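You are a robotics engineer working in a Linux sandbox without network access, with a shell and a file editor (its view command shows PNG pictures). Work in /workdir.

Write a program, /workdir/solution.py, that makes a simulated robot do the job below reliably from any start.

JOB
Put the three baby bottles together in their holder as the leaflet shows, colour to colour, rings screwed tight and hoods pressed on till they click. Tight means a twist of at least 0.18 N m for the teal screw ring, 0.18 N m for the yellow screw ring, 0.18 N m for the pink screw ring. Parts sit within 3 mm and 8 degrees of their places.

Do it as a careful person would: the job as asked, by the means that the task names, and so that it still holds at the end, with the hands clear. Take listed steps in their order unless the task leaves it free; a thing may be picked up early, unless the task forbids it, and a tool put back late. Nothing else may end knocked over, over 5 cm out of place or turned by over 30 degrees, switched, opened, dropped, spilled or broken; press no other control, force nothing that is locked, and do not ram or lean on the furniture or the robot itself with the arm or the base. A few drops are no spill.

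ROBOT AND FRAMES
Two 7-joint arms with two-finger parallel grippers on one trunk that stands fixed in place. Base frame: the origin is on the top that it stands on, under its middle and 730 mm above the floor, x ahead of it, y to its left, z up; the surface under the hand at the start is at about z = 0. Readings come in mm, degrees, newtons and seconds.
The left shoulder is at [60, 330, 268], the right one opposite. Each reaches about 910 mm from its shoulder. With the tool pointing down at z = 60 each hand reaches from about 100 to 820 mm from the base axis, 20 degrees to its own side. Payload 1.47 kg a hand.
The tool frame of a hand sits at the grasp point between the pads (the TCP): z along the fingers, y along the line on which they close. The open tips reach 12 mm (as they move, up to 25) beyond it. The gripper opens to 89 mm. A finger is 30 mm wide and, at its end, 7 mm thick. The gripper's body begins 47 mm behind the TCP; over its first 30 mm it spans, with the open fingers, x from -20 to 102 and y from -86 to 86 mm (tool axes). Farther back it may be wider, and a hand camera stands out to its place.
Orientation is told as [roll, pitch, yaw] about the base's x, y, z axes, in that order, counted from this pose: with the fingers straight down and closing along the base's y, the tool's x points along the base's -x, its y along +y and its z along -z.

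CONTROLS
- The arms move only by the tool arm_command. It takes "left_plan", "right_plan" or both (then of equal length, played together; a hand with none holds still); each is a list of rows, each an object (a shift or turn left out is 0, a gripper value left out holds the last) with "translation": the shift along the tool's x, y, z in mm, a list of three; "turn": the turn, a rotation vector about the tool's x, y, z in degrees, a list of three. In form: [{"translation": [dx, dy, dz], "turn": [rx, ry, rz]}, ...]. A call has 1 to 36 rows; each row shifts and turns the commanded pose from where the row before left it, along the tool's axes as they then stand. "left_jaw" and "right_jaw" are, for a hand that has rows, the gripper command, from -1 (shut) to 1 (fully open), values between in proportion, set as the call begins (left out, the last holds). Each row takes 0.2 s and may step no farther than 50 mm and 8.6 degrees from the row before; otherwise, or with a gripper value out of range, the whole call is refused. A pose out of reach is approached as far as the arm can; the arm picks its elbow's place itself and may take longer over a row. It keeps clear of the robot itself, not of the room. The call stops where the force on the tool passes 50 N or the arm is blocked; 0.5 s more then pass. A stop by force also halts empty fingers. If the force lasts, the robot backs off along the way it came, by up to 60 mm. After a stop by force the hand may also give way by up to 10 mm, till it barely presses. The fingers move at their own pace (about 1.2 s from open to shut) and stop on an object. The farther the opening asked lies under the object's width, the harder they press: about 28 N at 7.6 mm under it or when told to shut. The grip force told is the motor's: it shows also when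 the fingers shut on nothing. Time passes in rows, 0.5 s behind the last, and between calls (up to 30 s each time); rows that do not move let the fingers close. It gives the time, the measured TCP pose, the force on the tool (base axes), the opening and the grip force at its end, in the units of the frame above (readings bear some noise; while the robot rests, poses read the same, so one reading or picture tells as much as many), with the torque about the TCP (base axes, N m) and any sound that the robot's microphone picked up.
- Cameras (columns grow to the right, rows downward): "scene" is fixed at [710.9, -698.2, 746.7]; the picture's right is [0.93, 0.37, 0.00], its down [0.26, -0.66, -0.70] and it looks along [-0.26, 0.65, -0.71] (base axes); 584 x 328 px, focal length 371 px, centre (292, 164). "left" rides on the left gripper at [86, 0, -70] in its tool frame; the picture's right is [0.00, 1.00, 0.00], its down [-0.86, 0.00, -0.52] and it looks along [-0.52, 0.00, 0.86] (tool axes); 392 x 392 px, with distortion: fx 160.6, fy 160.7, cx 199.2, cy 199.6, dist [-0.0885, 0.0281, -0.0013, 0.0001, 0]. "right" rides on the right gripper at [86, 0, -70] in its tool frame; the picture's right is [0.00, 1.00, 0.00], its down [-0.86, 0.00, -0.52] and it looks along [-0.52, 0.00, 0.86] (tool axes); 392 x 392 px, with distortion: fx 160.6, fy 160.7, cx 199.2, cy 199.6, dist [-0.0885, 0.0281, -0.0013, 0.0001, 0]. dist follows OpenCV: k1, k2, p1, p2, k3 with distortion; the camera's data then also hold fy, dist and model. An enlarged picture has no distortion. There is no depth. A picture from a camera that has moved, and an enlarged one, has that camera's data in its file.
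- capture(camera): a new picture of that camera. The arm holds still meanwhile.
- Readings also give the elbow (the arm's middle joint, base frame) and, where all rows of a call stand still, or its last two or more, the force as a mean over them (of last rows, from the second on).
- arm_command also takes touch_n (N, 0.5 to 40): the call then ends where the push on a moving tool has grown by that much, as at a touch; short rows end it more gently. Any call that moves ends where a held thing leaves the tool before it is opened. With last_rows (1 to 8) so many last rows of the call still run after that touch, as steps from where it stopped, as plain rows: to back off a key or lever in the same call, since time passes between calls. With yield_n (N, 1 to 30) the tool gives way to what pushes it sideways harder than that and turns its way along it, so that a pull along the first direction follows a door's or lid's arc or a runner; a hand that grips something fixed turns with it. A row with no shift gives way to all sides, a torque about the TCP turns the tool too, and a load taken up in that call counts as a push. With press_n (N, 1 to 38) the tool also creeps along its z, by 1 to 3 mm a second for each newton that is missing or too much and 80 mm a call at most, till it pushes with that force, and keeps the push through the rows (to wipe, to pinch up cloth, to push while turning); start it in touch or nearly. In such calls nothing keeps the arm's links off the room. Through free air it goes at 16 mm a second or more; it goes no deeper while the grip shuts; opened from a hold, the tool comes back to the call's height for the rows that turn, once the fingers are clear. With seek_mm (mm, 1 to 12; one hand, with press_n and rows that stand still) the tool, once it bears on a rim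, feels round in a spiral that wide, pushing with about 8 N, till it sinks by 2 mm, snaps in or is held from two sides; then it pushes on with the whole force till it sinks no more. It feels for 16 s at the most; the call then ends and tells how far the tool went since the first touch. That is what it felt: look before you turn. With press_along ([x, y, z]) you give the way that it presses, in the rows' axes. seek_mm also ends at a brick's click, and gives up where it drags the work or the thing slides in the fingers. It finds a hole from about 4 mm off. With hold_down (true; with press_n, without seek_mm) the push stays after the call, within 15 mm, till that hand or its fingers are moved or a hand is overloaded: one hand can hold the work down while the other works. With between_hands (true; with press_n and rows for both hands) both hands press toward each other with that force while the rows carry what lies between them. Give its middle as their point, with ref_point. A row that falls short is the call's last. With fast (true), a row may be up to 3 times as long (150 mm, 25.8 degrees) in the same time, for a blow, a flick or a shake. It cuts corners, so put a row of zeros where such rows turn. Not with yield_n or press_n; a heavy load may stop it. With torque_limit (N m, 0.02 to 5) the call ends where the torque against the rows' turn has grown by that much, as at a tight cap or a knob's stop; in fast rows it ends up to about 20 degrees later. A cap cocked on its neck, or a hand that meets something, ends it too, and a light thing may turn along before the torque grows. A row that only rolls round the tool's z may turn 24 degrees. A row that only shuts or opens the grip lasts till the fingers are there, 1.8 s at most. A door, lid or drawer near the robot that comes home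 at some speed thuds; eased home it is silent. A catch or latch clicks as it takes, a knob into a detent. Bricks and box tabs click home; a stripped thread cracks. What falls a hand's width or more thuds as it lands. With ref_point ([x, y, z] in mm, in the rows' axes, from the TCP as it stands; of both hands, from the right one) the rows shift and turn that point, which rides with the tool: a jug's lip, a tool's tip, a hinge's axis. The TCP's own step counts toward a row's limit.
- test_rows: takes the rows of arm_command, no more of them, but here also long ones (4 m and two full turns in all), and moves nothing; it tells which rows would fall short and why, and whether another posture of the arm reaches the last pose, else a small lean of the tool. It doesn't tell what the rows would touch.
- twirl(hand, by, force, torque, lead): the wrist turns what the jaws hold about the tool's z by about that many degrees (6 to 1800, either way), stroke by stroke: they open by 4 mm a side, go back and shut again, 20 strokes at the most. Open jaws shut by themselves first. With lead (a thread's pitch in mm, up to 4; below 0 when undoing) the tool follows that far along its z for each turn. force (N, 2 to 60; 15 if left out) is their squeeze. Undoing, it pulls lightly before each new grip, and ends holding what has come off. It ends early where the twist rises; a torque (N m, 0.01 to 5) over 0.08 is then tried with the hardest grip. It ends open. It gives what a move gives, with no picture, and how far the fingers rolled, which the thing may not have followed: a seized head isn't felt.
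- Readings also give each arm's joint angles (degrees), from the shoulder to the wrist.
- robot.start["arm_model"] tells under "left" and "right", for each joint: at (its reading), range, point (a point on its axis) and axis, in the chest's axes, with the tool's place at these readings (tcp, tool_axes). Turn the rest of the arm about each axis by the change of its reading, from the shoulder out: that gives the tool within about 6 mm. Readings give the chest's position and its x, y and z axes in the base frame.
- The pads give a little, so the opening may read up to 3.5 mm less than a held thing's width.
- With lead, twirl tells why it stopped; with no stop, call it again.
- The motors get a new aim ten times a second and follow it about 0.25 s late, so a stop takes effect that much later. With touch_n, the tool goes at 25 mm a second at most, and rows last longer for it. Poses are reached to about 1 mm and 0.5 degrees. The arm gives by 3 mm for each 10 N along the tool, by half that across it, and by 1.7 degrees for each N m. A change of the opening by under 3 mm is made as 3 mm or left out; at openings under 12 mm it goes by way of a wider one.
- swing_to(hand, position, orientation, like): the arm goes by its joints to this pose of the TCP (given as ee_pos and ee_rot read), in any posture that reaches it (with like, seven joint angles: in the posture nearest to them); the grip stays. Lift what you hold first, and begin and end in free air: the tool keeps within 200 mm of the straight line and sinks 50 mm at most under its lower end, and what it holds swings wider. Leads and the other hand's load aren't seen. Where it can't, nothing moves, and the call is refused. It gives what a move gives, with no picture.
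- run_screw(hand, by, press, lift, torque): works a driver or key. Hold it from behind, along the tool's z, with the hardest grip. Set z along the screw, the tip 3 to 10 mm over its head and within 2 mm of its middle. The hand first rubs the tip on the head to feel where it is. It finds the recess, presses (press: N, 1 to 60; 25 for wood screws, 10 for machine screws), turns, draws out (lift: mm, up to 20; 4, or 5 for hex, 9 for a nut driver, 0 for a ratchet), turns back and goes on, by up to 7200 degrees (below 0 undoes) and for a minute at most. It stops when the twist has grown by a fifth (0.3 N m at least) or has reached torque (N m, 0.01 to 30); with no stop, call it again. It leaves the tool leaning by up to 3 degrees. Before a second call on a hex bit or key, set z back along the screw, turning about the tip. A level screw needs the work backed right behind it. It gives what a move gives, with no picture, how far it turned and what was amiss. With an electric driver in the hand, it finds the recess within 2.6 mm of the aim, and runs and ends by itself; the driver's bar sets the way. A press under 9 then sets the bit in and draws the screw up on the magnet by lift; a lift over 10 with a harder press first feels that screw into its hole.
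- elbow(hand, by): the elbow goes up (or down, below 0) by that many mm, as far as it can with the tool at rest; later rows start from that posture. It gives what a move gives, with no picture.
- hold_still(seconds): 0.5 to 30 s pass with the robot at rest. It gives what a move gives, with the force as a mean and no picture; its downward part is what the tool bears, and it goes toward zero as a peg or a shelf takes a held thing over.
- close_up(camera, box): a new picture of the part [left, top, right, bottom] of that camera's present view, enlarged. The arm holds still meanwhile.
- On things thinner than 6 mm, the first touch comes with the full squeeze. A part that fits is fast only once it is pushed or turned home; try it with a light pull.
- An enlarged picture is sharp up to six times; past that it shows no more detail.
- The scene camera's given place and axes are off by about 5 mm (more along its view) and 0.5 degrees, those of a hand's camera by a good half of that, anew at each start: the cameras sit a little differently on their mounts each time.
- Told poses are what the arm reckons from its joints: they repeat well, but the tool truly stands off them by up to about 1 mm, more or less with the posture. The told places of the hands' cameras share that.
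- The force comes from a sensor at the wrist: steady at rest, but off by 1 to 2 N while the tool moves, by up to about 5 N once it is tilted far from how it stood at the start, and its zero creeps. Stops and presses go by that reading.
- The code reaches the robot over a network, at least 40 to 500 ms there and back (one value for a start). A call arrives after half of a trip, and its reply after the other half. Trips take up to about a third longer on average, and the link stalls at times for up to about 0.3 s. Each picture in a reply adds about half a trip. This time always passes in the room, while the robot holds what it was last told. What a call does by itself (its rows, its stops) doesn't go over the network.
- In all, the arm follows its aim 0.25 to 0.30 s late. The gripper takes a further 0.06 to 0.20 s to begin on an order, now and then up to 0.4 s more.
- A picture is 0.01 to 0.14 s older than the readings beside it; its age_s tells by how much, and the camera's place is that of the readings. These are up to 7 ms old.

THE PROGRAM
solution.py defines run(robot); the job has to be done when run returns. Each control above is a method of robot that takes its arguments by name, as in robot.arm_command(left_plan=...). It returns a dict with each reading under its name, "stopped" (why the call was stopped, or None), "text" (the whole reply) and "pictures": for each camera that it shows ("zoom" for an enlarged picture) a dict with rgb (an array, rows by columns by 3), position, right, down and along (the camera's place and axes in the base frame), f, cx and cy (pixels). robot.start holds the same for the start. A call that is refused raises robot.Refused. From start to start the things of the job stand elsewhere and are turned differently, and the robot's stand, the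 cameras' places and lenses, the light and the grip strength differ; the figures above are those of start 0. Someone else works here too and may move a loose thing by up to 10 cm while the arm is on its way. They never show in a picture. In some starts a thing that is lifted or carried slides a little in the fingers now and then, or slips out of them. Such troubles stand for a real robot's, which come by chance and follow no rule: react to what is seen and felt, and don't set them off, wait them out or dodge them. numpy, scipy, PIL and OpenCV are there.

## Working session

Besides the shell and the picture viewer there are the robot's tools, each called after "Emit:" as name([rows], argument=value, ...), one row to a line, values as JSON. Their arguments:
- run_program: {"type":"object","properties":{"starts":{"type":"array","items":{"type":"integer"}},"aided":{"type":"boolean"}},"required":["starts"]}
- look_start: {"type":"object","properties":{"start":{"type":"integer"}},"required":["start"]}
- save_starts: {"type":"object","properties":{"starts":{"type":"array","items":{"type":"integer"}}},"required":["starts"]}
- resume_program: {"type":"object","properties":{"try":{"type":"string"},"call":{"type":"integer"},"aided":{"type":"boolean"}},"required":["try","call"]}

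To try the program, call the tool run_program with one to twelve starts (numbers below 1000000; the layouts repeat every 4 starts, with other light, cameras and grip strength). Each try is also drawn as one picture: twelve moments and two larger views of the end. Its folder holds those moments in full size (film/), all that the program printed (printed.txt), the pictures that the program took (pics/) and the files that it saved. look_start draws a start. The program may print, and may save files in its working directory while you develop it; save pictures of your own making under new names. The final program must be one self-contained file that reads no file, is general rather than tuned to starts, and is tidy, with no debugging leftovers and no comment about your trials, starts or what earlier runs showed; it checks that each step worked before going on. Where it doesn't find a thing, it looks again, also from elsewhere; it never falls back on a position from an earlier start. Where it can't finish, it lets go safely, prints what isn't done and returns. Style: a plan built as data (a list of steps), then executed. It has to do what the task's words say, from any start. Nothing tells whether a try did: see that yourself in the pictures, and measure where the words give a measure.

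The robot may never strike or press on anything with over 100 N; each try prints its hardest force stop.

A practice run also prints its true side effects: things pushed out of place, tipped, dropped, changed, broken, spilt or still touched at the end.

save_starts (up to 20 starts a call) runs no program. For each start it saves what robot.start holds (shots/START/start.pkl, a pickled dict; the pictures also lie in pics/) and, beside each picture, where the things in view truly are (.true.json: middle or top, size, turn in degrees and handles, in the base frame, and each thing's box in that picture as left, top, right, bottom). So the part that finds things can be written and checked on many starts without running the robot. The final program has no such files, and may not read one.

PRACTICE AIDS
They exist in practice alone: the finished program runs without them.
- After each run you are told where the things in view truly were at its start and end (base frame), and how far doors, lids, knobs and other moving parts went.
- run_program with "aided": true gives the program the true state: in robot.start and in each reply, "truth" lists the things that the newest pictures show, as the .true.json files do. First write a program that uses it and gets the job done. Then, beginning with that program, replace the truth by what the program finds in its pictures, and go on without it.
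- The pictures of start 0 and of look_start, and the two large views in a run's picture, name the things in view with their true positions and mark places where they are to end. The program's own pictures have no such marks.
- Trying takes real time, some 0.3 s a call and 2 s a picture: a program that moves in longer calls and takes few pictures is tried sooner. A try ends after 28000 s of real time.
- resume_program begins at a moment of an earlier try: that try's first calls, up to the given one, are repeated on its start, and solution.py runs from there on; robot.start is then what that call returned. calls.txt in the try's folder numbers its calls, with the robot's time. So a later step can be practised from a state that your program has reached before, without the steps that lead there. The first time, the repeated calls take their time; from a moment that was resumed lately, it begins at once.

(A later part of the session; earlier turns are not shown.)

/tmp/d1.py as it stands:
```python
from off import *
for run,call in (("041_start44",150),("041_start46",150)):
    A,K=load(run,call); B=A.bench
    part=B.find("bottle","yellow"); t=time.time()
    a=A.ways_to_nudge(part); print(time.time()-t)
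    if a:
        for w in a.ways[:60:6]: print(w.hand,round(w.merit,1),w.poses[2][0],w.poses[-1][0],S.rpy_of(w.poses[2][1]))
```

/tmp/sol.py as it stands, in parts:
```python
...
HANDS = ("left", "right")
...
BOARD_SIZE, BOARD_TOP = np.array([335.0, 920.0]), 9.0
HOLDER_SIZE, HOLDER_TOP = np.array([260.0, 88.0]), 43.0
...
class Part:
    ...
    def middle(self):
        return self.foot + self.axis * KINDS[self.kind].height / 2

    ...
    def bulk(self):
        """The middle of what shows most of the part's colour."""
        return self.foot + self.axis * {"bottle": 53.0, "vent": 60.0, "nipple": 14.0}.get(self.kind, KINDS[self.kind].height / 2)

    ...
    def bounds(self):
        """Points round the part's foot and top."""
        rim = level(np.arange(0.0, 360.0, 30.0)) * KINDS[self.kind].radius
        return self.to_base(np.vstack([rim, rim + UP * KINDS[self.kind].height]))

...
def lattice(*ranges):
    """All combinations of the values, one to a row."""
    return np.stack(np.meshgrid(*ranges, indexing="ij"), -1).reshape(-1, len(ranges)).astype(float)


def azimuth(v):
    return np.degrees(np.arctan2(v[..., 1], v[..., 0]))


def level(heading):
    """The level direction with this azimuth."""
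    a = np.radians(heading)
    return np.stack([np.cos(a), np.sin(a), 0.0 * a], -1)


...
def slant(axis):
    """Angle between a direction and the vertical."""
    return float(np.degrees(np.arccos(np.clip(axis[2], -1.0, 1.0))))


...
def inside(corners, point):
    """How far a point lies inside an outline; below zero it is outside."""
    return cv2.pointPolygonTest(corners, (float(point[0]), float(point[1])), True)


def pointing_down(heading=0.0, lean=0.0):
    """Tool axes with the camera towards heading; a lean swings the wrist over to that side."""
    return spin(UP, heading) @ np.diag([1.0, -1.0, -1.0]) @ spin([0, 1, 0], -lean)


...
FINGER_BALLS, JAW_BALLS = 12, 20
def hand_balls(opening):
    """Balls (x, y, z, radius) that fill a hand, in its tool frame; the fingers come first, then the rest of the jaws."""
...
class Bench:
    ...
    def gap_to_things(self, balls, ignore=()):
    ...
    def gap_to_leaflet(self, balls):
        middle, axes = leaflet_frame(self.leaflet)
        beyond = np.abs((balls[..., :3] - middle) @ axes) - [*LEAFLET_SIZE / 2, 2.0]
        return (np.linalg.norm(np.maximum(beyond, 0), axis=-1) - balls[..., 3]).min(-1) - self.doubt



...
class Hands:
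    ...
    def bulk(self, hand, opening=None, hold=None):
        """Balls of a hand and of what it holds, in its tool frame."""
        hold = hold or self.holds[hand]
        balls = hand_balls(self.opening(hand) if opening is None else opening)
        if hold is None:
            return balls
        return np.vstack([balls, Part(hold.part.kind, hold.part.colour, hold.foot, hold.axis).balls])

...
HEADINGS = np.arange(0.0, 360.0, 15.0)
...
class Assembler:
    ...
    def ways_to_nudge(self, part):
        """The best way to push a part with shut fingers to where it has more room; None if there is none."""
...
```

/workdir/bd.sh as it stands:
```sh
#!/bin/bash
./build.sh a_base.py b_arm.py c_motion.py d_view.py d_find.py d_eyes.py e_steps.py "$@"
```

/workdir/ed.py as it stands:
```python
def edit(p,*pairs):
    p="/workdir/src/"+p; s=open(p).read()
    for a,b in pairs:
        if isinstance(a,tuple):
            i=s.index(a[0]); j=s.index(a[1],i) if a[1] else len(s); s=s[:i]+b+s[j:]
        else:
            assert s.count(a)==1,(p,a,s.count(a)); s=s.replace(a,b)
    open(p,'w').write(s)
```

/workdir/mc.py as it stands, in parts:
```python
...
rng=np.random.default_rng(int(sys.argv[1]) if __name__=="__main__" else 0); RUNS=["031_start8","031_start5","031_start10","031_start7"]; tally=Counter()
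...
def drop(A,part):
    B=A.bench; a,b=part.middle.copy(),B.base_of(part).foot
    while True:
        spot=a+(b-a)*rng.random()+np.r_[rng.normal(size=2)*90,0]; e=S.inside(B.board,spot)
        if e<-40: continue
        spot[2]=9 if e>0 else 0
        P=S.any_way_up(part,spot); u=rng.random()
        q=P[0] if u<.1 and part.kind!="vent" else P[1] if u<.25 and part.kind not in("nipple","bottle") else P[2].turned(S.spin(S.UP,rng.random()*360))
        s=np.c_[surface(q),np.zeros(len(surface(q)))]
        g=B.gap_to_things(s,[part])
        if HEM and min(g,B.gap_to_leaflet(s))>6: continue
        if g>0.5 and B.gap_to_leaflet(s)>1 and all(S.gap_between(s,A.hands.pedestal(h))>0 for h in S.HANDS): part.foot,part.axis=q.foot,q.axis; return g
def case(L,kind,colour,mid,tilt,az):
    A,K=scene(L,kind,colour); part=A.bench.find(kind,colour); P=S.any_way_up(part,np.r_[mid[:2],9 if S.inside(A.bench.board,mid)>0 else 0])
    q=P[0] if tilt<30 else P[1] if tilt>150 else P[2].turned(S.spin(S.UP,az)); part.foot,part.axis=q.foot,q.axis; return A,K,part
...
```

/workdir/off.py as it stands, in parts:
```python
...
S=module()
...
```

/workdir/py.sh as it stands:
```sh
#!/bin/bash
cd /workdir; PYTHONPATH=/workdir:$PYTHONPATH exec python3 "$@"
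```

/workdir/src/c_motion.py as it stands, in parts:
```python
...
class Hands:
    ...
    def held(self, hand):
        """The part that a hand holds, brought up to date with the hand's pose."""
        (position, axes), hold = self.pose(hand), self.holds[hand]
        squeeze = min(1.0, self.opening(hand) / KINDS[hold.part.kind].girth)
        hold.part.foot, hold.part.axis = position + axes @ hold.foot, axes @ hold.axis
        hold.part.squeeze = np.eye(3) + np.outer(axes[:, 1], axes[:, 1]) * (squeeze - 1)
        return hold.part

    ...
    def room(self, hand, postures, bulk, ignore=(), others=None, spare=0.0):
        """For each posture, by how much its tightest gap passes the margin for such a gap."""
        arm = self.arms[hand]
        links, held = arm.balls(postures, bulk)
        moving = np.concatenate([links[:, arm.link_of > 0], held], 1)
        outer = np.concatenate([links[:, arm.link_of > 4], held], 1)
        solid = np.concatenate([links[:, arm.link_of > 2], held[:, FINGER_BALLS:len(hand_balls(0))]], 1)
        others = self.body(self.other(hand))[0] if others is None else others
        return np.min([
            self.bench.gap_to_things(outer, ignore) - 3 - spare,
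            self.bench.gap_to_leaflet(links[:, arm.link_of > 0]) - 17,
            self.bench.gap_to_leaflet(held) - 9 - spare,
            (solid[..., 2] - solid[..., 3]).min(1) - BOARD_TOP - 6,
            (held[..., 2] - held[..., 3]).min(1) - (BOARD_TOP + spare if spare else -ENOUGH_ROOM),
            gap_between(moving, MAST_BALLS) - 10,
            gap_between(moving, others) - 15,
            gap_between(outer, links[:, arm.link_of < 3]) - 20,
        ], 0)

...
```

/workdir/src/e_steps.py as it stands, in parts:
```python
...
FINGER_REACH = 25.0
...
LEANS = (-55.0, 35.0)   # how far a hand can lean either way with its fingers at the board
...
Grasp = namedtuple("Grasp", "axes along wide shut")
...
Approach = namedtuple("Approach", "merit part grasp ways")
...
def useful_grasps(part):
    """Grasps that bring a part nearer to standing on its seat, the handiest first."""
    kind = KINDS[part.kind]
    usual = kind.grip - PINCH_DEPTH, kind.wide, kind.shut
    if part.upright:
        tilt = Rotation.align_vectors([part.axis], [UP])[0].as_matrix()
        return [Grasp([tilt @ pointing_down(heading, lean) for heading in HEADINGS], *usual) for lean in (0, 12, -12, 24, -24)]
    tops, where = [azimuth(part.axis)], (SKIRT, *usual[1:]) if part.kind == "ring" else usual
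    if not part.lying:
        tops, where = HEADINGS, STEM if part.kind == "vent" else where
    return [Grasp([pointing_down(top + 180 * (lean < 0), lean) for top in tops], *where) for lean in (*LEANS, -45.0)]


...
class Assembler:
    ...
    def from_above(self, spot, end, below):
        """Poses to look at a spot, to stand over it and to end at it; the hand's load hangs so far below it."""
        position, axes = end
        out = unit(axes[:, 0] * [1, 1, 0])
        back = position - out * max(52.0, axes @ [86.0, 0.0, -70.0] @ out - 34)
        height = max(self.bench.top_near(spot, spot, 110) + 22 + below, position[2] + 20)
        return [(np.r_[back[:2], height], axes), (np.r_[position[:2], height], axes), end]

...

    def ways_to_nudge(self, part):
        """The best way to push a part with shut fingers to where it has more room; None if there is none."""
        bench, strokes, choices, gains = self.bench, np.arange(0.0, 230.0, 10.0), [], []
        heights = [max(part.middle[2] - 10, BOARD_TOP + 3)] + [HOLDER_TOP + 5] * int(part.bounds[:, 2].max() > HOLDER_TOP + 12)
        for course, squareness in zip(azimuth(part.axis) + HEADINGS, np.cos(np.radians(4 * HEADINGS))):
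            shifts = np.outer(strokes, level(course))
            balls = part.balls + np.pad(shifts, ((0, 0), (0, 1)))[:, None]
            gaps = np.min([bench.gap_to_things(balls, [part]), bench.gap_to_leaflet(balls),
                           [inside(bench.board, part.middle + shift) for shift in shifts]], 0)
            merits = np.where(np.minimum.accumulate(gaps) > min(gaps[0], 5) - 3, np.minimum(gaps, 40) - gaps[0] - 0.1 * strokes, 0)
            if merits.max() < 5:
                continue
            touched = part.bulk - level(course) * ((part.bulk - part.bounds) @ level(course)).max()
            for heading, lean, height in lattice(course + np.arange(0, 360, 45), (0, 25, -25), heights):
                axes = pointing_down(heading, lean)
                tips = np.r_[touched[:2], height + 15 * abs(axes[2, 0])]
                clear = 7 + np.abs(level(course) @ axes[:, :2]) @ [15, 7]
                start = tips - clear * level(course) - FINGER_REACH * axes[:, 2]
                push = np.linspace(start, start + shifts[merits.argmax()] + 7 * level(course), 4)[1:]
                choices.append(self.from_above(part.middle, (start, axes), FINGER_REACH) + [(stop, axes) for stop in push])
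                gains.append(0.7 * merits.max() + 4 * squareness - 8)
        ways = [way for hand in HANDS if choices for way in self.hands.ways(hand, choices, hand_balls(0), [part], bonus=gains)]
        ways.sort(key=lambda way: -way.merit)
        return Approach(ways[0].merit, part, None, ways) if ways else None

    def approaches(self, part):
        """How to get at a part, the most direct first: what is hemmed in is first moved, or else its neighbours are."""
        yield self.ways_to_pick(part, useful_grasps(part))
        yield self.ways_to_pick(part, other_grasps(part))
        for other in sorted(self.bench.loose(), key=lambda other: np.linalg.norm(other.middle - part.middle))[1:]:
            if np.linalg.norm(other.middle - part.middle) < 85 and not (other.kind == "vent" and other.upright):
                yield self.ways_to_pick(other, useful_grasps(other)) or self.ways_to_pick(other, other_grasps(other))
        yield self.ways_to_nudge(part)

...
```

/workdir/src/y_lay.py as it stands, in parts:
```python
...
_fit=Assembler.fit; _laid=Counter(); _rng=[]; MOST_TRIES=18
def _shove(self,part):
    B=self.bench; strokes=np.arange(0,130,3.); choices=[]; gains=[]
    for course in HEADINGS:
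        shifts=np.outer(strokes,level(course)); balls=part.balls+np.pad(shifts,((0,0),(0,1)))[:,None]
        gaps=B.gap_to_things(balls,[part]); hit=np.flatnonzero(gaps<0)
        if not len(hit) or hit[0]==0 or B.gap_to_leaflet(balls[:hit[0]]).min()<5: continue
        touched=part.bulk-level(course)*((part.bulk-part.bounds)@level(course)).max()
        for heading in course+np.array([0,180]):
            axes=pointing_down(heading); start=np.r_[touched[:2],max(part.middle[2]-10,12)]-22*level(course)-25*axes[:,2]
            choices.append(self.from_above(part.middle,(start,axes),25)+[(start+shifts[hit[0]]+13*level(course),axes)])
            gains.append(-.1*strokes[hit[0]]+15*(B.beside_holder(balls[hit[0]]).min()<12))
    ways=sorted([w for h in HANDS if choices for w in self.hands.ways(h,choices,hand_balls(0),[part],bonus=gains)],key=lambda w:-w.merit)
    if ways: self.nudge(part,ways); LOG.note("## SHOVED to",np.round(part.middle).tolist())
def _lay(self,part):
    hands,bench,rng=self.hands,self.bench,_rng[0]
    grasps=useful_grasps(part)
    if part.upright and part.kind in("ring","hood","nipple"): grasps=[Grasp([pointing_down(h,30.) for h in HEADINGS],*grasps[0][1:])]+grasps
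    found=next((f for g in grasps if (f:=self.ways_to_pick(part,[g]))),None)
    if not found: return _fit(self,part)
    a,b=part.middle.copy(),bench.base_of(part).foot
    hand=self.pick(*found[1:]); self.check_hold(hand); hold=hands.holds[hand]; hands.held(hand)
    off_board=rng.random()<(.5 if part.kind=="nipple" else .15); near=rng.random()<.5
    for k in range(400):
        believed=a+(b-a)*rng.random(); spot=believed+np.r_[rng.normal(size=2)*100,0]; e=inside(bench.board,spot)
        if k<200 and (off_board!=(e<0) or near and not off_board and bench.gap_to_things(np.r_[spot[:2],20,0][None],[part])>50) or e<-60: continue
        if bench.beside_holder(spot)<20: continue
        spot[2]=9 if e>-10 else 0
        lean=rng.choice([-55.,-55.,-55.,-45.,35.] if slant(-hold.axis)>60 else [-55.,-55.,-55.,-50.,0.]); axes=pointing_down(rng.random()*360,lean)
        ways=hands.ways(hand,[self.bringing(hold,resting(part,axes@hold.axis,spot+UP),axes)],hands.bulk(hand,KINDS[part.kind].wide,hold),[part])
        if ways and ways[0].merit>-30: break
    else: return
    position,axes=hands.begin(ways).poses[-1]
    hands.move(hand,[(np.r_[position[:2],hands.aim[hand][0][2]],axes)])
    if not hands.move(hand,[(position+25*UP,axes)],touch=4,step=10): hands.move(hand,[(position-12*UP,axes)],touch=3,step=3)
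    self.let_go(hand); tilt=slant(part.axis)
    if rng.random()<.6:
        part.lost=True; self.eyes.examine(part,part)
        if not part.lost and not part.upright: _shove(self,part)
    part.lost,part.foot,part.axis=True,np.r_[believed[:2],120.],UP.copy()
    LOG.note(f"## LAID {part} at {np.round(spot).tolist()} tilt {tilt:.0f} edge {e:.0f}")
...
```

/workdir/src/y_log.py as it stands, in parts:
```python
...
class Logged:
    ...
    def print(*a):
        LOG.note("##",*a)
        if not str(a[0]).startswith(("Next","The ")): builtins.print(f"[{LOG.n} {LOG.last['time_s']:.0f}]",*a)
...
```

```bash
cd /workdir; cat > /tmp/d3.py <<'E'
from mc import *
A,K,part=case(3,"vent","pink",np.array([505.,180,22]),76,79); H=A.hands; B=A.bench
for p in B.parts: print("  ",p,np.round(p.middle),round(S.slant(p.axis)),round(S.azimuth(p.axis)),p.stage,"lost" if p.lost else "")
strokes=np.arange(0,230,10.)
for course in S.HEADINGS+79:
    shifts=np.outer(strokes,S.level(course)); balls=part.balls+np.pad(shifts,((0,0),(0,1)))[:,None]
    g=np.array([B.gap_to_things(balls,[part]),B.gap_to_leaflet(balls),[S.inside(B.board,part.middle+s) for s in shifts]])
    gaps=g.min(0)
    merits = np.where(np.minimum.accumulate(gaps) > min(gaps[0], 5) - 3, np.minimum(gaps, 40) - gaps[0] - 0.1 * strokes, 0)
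    if merits.max()>0: print(course,merits.max().round(1),strokes[merits.argmax()],np.round(gaps))
print(part.bounds[:,2].max(), A.ways_to_nudge(part))
E
./py.sh /tmp/d3.py | cut -c1-200; sed -n 1,40p src/d_view.py
```

```text
[]
   teal hole [442.  43.  43.] 0 0 1 
   yellow hole [443. 128.  43.] 0 0 1 
   pink hole [444. 214.  43.] 0 0 1 
   teal bottle [442.  43.  63.] 0 0 1 
   yellow bottle [443. 129.  63.] 0 0 1 
   pink bottle [445. 215.  63.] 0 0 1 
   vent for the teal bottle [442.  43.  84.] 0 0 1 
   vent for the yellow bottle [443. 128.  84.] 0 0 1 
   vent for the pink bottle [505. 180.  22.] 76 79 0 
   nipple for the teal bottle [372. 346.  29.] 0 -42 0 
   nipple for the yellow bottle [373. 432.  29.] 0 110 0 
   nipple for the pink bottle [375. 517.  29.] 0 130 0 
   teal ring [460. 514.  20.] 0 -104 0 
   yellow ring [457. 343.  20.] 0 -86 0 
   pink ring [458. 428.  20.] 0 -91 0 
   teal hood [546. 342.  33.] 0 -26 0 
   yellow hood [548. 427.  33.] 0 44 0 
   pink hood [550. 512.  33.] 0 1 0 
79.0 6.8 90.0 [ -7.  -5.  -4.  -2.  -0.   2.   3.   5.   7.   9.   4.  -6. -10. -10. -10. -10. -10. -10. -10. -10. -10. -10. -10.]
154.0 17.8 170.0 [ -7. -10. -10. -10. -10. -10. -10. -10. -10. -10. -10. -10. -10. -10.  -2.   8.  18.  28.  29.  20.  11.   2.  -7.]
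169.0 19.4 160.0 [ -7. -10. -10. -10. -10. -10. -10. -10. -10. -10. -10. -10. -10.  -1.   9.  19.  28.  24.  14.   4.  -6. -16. -25.]
184.0 21.3 160.0 [ -7. -10. -10. -10. -10. -10. -10. -10. -10. -10. -10. -10. -10.   0.  10.  20.  30.  21.  11.   1.  -9. -19. -29.]
199.0 19.8 170.0 [ -7. -10. -10. -10. -10. -10. -10. -10. -10. -10. -10. -10. -10.  -7.   3.  12.  21.  30.  20.  11.   1.  -8. -18.]
214.0 14.8 190.0 [ -7. -10. -10. -10. -10. -10. -10. -10. -10. -10. -10. -10. -10. -10. -10.  -6.   2.  10.  19.  27.  25.  16.   8.]
274.0 3.6 200.0 [-7. -6. -5. -5. -4. -3. -2. -1. -0.  1.  1.  2.  3.  4.  5.  6.  7.  9. 11. 15. 17. 13.  4.]
289.0 33.1 140.0 [-7. -4. -0.  3.  7. 10. 13. 17. 20. 24. 27. 30. 34. 37. 41. 44. 47. 51. 55. 60. 58. 55. 53.]
304.0 38.1 90.0 [-7. -1.  4. 10. 16. 22. 27. 33. 39. 44. 50. 56. 62. 67. 66. 61. 55. 49. 44. 38. 33. 27. 21.]
319.0 40.1 70.0 [ -7.   1.   8.  16.  24.  31.  39.  46.  54.  62.  69.  61.  54.  46.  39.  31.  24.  16.   9.   1.  -6. -14. -22.]
334.0 41.1 60.0 [ -7.   2.  11.  20.  29.  38.  47.  56.  65.  64.  55.  46.  37.  28.  19.  10.   1.  -8. -17. -26. -35. -44. -53.]
349.0 42.1 50.0 [ -7.   3.  13.  22.  32.  42.  52.  62.  66.  56.  46.  37.  27.  17.   7.  -3. -13. -22. -32. -42. -52. -62. -71.]
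364.0 42.1 50.0 [ -7.   3.  13.  23.  33.  43.  53.  63.  65.  55.  45.  35.  25.  15.   5.  -5. -15. -25. -35. -45. -55. -65. -75.]
379.0 42.0 50.0 [ -7.   2.  12.  21.  31.  40.  49.  59.  68.  59.  50.  40.  31.  22.  12.   3.  -7. -16. -26. -35. -45. -54. -64.]
394.0 41.1 60.0 [ -7.   1.   9.  18.  26.  34.  42.  50.  55.  52.  50.  49.  45.  37.  28.  20.  12.   4.  -5. -13. -21. -30. -38.]
409.0 38.1 70.0 [-7. -1.  6. 12. 19. 25. 32. 38. 37. 31. 25. 21. 18. 17. 17. 20. 24. 29. 26. 20. 13.  7.  0.]
424.0 25.1 80.0 [ -7.  -3.   1.   6.  10.  14.  18.  23.  26.  17.   8.  -1.  -9. -10. -10. -10. -10. -10. -10.  -6.  -5.  -0.   5.]
49.968343853467424 None
# ---------------------------------------------------------------- what things look like

# Half sections of the round things, from the underside round the outside to the top and down
# inside: radius, height, the hue of the face that follows, and whether the corner shows as a line.
SECTIONS = {
    "hole": [(44, -34, None, None), (44, 0, "white", None), (32.6, 0, "own", True), (27, 0, "other", True),
             (27, -28, "other", False), (0, -28, None, None), (0, -34, None, None)],
    "bottle": [(0, 0, "white", False), (24, 0, "white", False), (25.8, 3.7, "white", False),
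               (26.2, 36.3, "own", True), (26.2, 70, "white", True), (25.1, 75.8, "white", False),
               (23.1, 80.8, "white", False), (18.8, 85, "white", False), (20, 87, "white", False),
               (20.1, 95.7, "white", True), (17, 95.7, "white", True), (17, 4, "white", False), (0, 4, None, None)],
    "vent": [(0, 0, "own", False), (4.9, 0, "own", False), (4.9, 52, "own", False), (13, 52, "own", False),
             (16.3, 60, "own", False), (20.2, 60, "own", False), (20.2, 64, "own", True), (9.5, 64, "own", False),
             (9.5, 67, "own", False), (2.8, 67, None, True), (2.8, 60, None, None), (0, 60, None, None)],
    "nipple": [(0, 14, "own", None), (12, 0, "own", False), (20.2, 0, "own", False), (20.3, 3, "own", False),
               (15.4, 3, "own", False), (15.4, 12, "own", False), (12.1, 19.8, "own", False), (6.3, 25, "own", False),
               (5.1, 30, "own", False), (5.7, 35, "own", False), (4, 39, "own", False), (0, 39, None, None)],
    "ring": [(21, 0, "own", True), (26.2, 0, "own", False), (26.2, 12.3, "own", True), (23.7, 12.3, "own", False),
             (23.8, 20.3, "own", True), (15.8, 21, None, True), (16, 18, None, False), (21, 18, None, None)],
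    "hood": [(24.5, 0, "own", True), (26.8, 0, "own", False), (26.7, 8, "own", False), (26.2, 38, "own", False),
             (25.3, 43, "own", False), (23, 46, "own", False), (15, 48, "own", False), (0, 48, None, None),
             (0, 46, "own", None), (24, 42, "own", None)],
}
SECTION_CELL = 0.25

# Points on a thing, in its own frame: its edges with their directions; patches of its faces with
# their hues and their sizes as seen; and points that show just outside its outline.
Sketch = namedtuple("Sketch", "edges tangents patches hues sizes halo")


@cache
def section_mask(kind):
    mask = np.zeros((600, 200), np.uint8)
    corners = np.array([corner[:2] for corner in SECTIONS[kind]], float) + [0, 40]
    cv2.fillPoly(mask, [np.round(corners / SECTION_CELL).astype(np.int32)], 1)
    return cv2.erode(mask, np.ones((3, 3))) > 0


def behind_part(kind, points, eye):
    """Which points (in a part's frame) the part hides from the eye."""
```

```bash
cd /workdir; cat > /tmp/e.py <<'E'
from ed import edit
edit("e_steps.py",
(("    def ways_to_nudge(self, part):","    def approaches(self, part):"),
'''    def stroke_for(self, part, course):
        """How far to push a part along a course, and how much room that is worth."""
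        bench, strokes = self.bench, np.arange(0.0, 230.0, 10.0)
        shifts = np.outer(strokes, level(course))
        balls = part.balls + np.pad(shifts, ((0, 0), (0, 1)))[:, None]
        gaps = np.min([bench.gap_to_things(balls, [part]), bench.gap_to_leaflet(balls),
                       [inside(bench.board, part.middle + shift) for shift in shifts]], 0)
        free = np.minimum.accumulate(gaps) > np.clip(gaps[0], -6, 5) - 3
        gains = np.where(free, np.minimum(gaps, 40) - gaps[0] - 0.1 * strokes, 0)
        return strokes[gains.argmax()], gains.max()

    def ways_to_nudge(self, part):
        """The best way to push a part with shut fingers to where it has more room; None if there is none."""
        heights = [max(part.middle[2] - 10, BOARD_TOP + 3)] + [HOLDER_TOP + 5] * int(part.bounds[:, 2].max() > HOLDER_TOP + 12)
        choices, bonus, sideways = [], [], np.array([0.0, 6.0, -6.0, 12.0, -12.0])
        for turn, height in lattice(HEADINGS, heights):
            course = azimuth(part.axis) + turn
            (stroke, gain), ahead = self.stroke_for(part, course), level(course)
            if gain < 5:
                continue
            touched = np.r_[part.bulk[:2], height + 8] - ahead * ((part.bulk - part.bounds) @ ahead).max()
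            spots = touched + np.outer(sideways, level(course + 90))
            gaps = self.bench.gap_to_things(np.pad(spots - 20 * ahead, ((0, 0), (0, 1)))[:, None], [part])
            touched = spots[np.argmax(np.minimum(gaps, 25) - 0.3 * np.abs(sideways))]
            for heading, lean in lattice(course + np.arange(0, 360, 45), (0, 25, -25)):
                axes = pointing_down(heading, lean)
                tips = np.r_[touched[:2], height + 15 * abs(axes[2, 0])] - ahead * (7 + np.abs(ahead @ axes[:, :2]) @ [15, 7])
                start = tips - FINGER_REACH * axes[:, 2]
                push = np.linspace(start, start + ahead * (stroke + 7), 4)[1:]
                choices.append(self.from_above(part.middle, (start, axes), FINGER_REACH) + [(stop, axes) for stop in push])
                bonus.append(0.7 * gain + 4 * np.cos(np.radians(4 * turn)) - 8)
        ways = [way for hand in HANDS if choices for way in self.hands.ways(hand, choices, hand_balls(0), [part], bonus=bonus)]
        ways.sort(key=lambda way: -way.merit)
        return Approach(ways[0].merit, part, None, ways) if ways else None

'''))
E
./py.sh /tmp/e.py; ./py.sh /tmp/d3.py | tail -1 | cut -c1-100; ./py.sh /tmp/d1.py | cut -c1-100 | head -4; (HEM=1 ./py.sh mc.py 103 70) > /tmp/mc1.txt 2>&1 & (HEM=1 ./py.sh mc.py 104 70) > /tmp/mc2.txt 2>&1; wait; grep -h FAIL /tmp/mc1.txt /tmp/mc2.txt | cut -c1-300; grep -c nudge /tmp/mc1.txt /tmp/mc2.txt
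```

```text
       [-145.7,  -61.7, -165.7,   58.2,   14.4,   58.6,  -90.4]]), merit=np.float64(-71.224161000926
6.619997262954712
left 23.9 [ 373.7 -145.2   77. ] [338.5 -23.2  77. ] [   0.    25.  -163.9]
left 21.9 [ 373.7 -145.2   77. ] [338.5 -23.2  77. ] [   0.    25.  -163.9]
left 21.0 [ 376.7 -144.5   77. ] [341.5 -22.4  77. ] [  0.   25.  151.1]
FAIL L1 nipple teal at [288. 157.  12.] tilt 114 az 49 gap 85 holder 98 ['neither hand can get at the nipple for the teal bottle'] 0s
FAIL L1 bottle yellow at [ 418. -373.   35.] tilt 90 az -138 gap 2 holder 260 ['no free way was found'] 4s
FAIL L1 bottle teal at [279. -16.  26.] tilt 90 az 94 gap 80 holder 108 ['neither hand can get at the teal bottle'] 1s
FAIL L0 nipple yellow at [405. 213.  21.] tilt 114 az 104 gap 4 holder 121 ['l:ring lean 0 along 18 w 64 -> 0', 'l lean 0 along 8 w 52 -> 114', 'l lean 45 along 11 w 50 -> 115', 'l lean 45 along 11 w 50 -> 114', 'l lean 45 along 11 w 50 -> 114', 'l lean 55 along 11 w 50 -> 25'] 11s
FAIL L2 nipple teal at [ 263. -134.   12.] tilt 114 az -75 gap 76 holder 103 ['neither hand can get at the nipple for the teal bottle'] 0s
FAIL L1 vent yellow at [ 435. -138.   42.] tilt 180 az -180 gap 5 holder 25 ['r lean 55 along 22 w 26 -> 90', 'no free way was found'] 7s
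FAIL L1 nipple pink at [286. 156.  12.] tilt 114 az -10 gap 81 holder 100 ['neither hand can get at the nipple for the pink bottle'] 0s
FAIL L0 nipple yellow at [410. 219.  21.] tilt 114 az 157 gap 5 holder 126 ['l:ring lean 0 along 18 w 64 -> 0', 'l:ring lean 0 along 18 w 64 -> 0', 'no free way was found'] 3s
FAIL L2 nipple teal at [ 417. -164.   21.] tilt 114 az -14 gap 3 holder 16 ['neither hand can get at the nipple for the teal bottle'] 0s
/tmp/mc1.txt:13
/tmp/mc2.txt:5
```

```bash
cd /workdir; cat > /tmp/e.py <<'E'
from ed import edit
edit("e_steps.py",
(("    def stroke_for(self, part, course):","    def ways_to_nudge(self, part):"),
'''    def stroke_for(self, part, course):
        """How far to push a part along a course, and how much room that is worth. It keeps to its side of the board's edge."""
        bench, strokes = self.bench, np.arange(0.0, 330.0, 10.0)
        shifts = np.outer(strokes, level(course))
        balls = part.balls + np.pad(shifts, ((0, 0), (0, 1)))[:, None]
        edge = np.array([inside(bench.board, part.middle + shift) for shift in shifts])
        edge = edge if edge[0] > 0 else np.where((edge < edge[0] + 10) & (edge > edge[0] - 40), np.inf, -np.inf)
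        gaps = np.min([bench.gap_to_things(balls, [part]), bench.gap_to_leaflet(balls), edge], 0)
        gaps[0] = max(gaps[0], -6)
        free = np.minimum.accumulate(gaps) > min(gaps[0], 5) - 3
        gains = np.where(free, np.minimum(gaps, 40) - gaps[0] - 0.08 * strokes, 0)
        return strokes[gains.argmax()], gains.max()

'''),
("""        for turn, height in lattice(HEADINGS, heights):
            course = azimuth(part.axis) + turn
""","""        walls = np.add.outer([azimuth(self.bench.row), self.bench.leaflet[2] + 90], [0, 180]).ravel()
        for course, height in lattice(np.r_[azimuth(part.axis) + HEADINGS, walls], heights):
"""),
("4 * np.cos(np.radians(4 * turn)) - 8","4 * np.cos(np.radians(4 * (course - azimuth(part.axis)))) - 8"),
("""    return [Grasp([pointing_down(top + 180 * (lean < 0), lean) for top in tops], *where) for lean in (*LEANS, -45.0)]""",
"""    leans = LEANS if 105 < slant(part.axis) < 135 else (*LEANS, -45.0)
    return [Grasp([pointing_down(top + 180 * (lean < 0), lean) for top in tops], *where) for lean in leans]"""))
edit("c_motion.py",
("""            self.bench.gap_to_leaflet(held) - 9 - spare,
""","""            self.bench.gap_to_leaflet(held[:, FINGER_BALLS:]) - 9 - spare,
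            self.bench.gap_to_leaflet(held[:, :FINGER_BALLS]) - 3 - 1.6 * spare,
"""))
E
./py.sh /tmp/e.py; sed -i 's/if HEM and min(g,B.gap_to_leaflet(s))>6: continue/if HEM and min(g if HEM=="1" else 99,B.gap_to_leaflet(s))>6: continue/; s/if e<-40: continue/if e<-50: continue/' mc.py;  (HEM=1 ./py.sh mc.py 103 70) > /tmp/mc1.txt 2>&1 & (HEM=2 ./py.sh mc.py 105 40) > /tmp/mc2.txt 2>&1; wait; grep -h FAIL /tmp/mc1.txt | cut -c1-300; cut -c1-250 /tmp/mc2.txt
```

```text
FAIL L1 bottle yellow at [ 418. -373.   35.] tilt 90 az -138 gap 2 holder 260 ['no free way was found'] 4s
ok   L0 bottle teal at [ 292. -195.   26.] tilt 90 az -96 gap 48 holder 106 ['r:nudge [   5. -157.] 17', 'l lean 15 along 48 w 63 -> 90', 'r lean 35 along 57 w 70 -> 0', 'l lean 0 along 57 w 70'] 7s
FAIL L3 bottle teal at [ 312. -184.   26.] tilt 90 az -95 gap 33 holder 203 ['neither hand can get at the teal bottle'] 4s
FAIL L2 vent pink at [ 477. -377.   13.] tilt 76 az -177 gap 168 holder 187 ['r:nudge [-45. -14.] 12', 'r:nudge [-45. -14.] -61', 'neither hand can get at the vent for the pink bottle'] 7s
[(('bottle', False, 1), 1), (('bottle', True, 2), 1), (('bottle', True, 3), 3), (('bottle', True, 4), 1), (('hood', True, 2), 2), (('hood', True, 3), 12), (('hood', True, 4), 1), (('nipple', True, 3), 3), (('ring', True, 2), 1), (('ring', True, 3), 5
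```

```bash
cd /workdir; cat > /tmp/e.py <<'E'
from ed import edit
edit("e_steps.py",
("np.where((edge < edge[0] + 10) & (edge > edge[0] - 40), np.inf, -np.inf)","np.where(np.abs(edge - edge[0]) < 12, np.inf, -np.inf)"))
edit("y_lay.py",
("def _shove(self,part):","def _shove(self,part,gutter):"),
("gaps=B.gap_to_things(balls,[part]); hit=np.flatnonzero(gaps<0)\n        if not len(hit) or hit[0]==0 or B.gap_to_leaflet(balls[:hit[0]]).min()<5: continue",
 "gaps,others=(B.gap_to_things(balls,[part]),B.gap_to_leaflet(balls))[::-1 if gutter else 1]; hit=np.flatnonzero(gaps<3)\n        if not len(hit) or hit[0]==0 or others[:hit[0]].min()<5: continue"),
("+13*level(course),axes)","+14*level(course),axes)"),
("near=rng.random()<.5\n","near=rng.random()<.5; gutter=rng.random()<.4\n"),
("        if k<200 and (off_board","        if gutter and k<300:\n            if bench.gap_to_leaflet(np.r_[spot[:2],20,0][None])>110 or e<10: continue\n        elif k<200 and (off_board"),
("    if rng.random()<.6:\n","    if gutter or rng.random()<.6:\n"),
("_shove(self,part)\n    part.lost","_shove(self,part,gutter)\n    part.lost"))
E
./py.sh /tmp/e.py; ./py.sh mc.py 106 6; ./bd.sh y_log.py y_lay.py; python3 -c "import ast;ast.parse(open('solution.py').read())"
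```

```text
[(('bottle', True, 3), 2), (('hood', True, 3), 1), (('vent', True, 1), 1), (('vent', True, 2), 2)]
```

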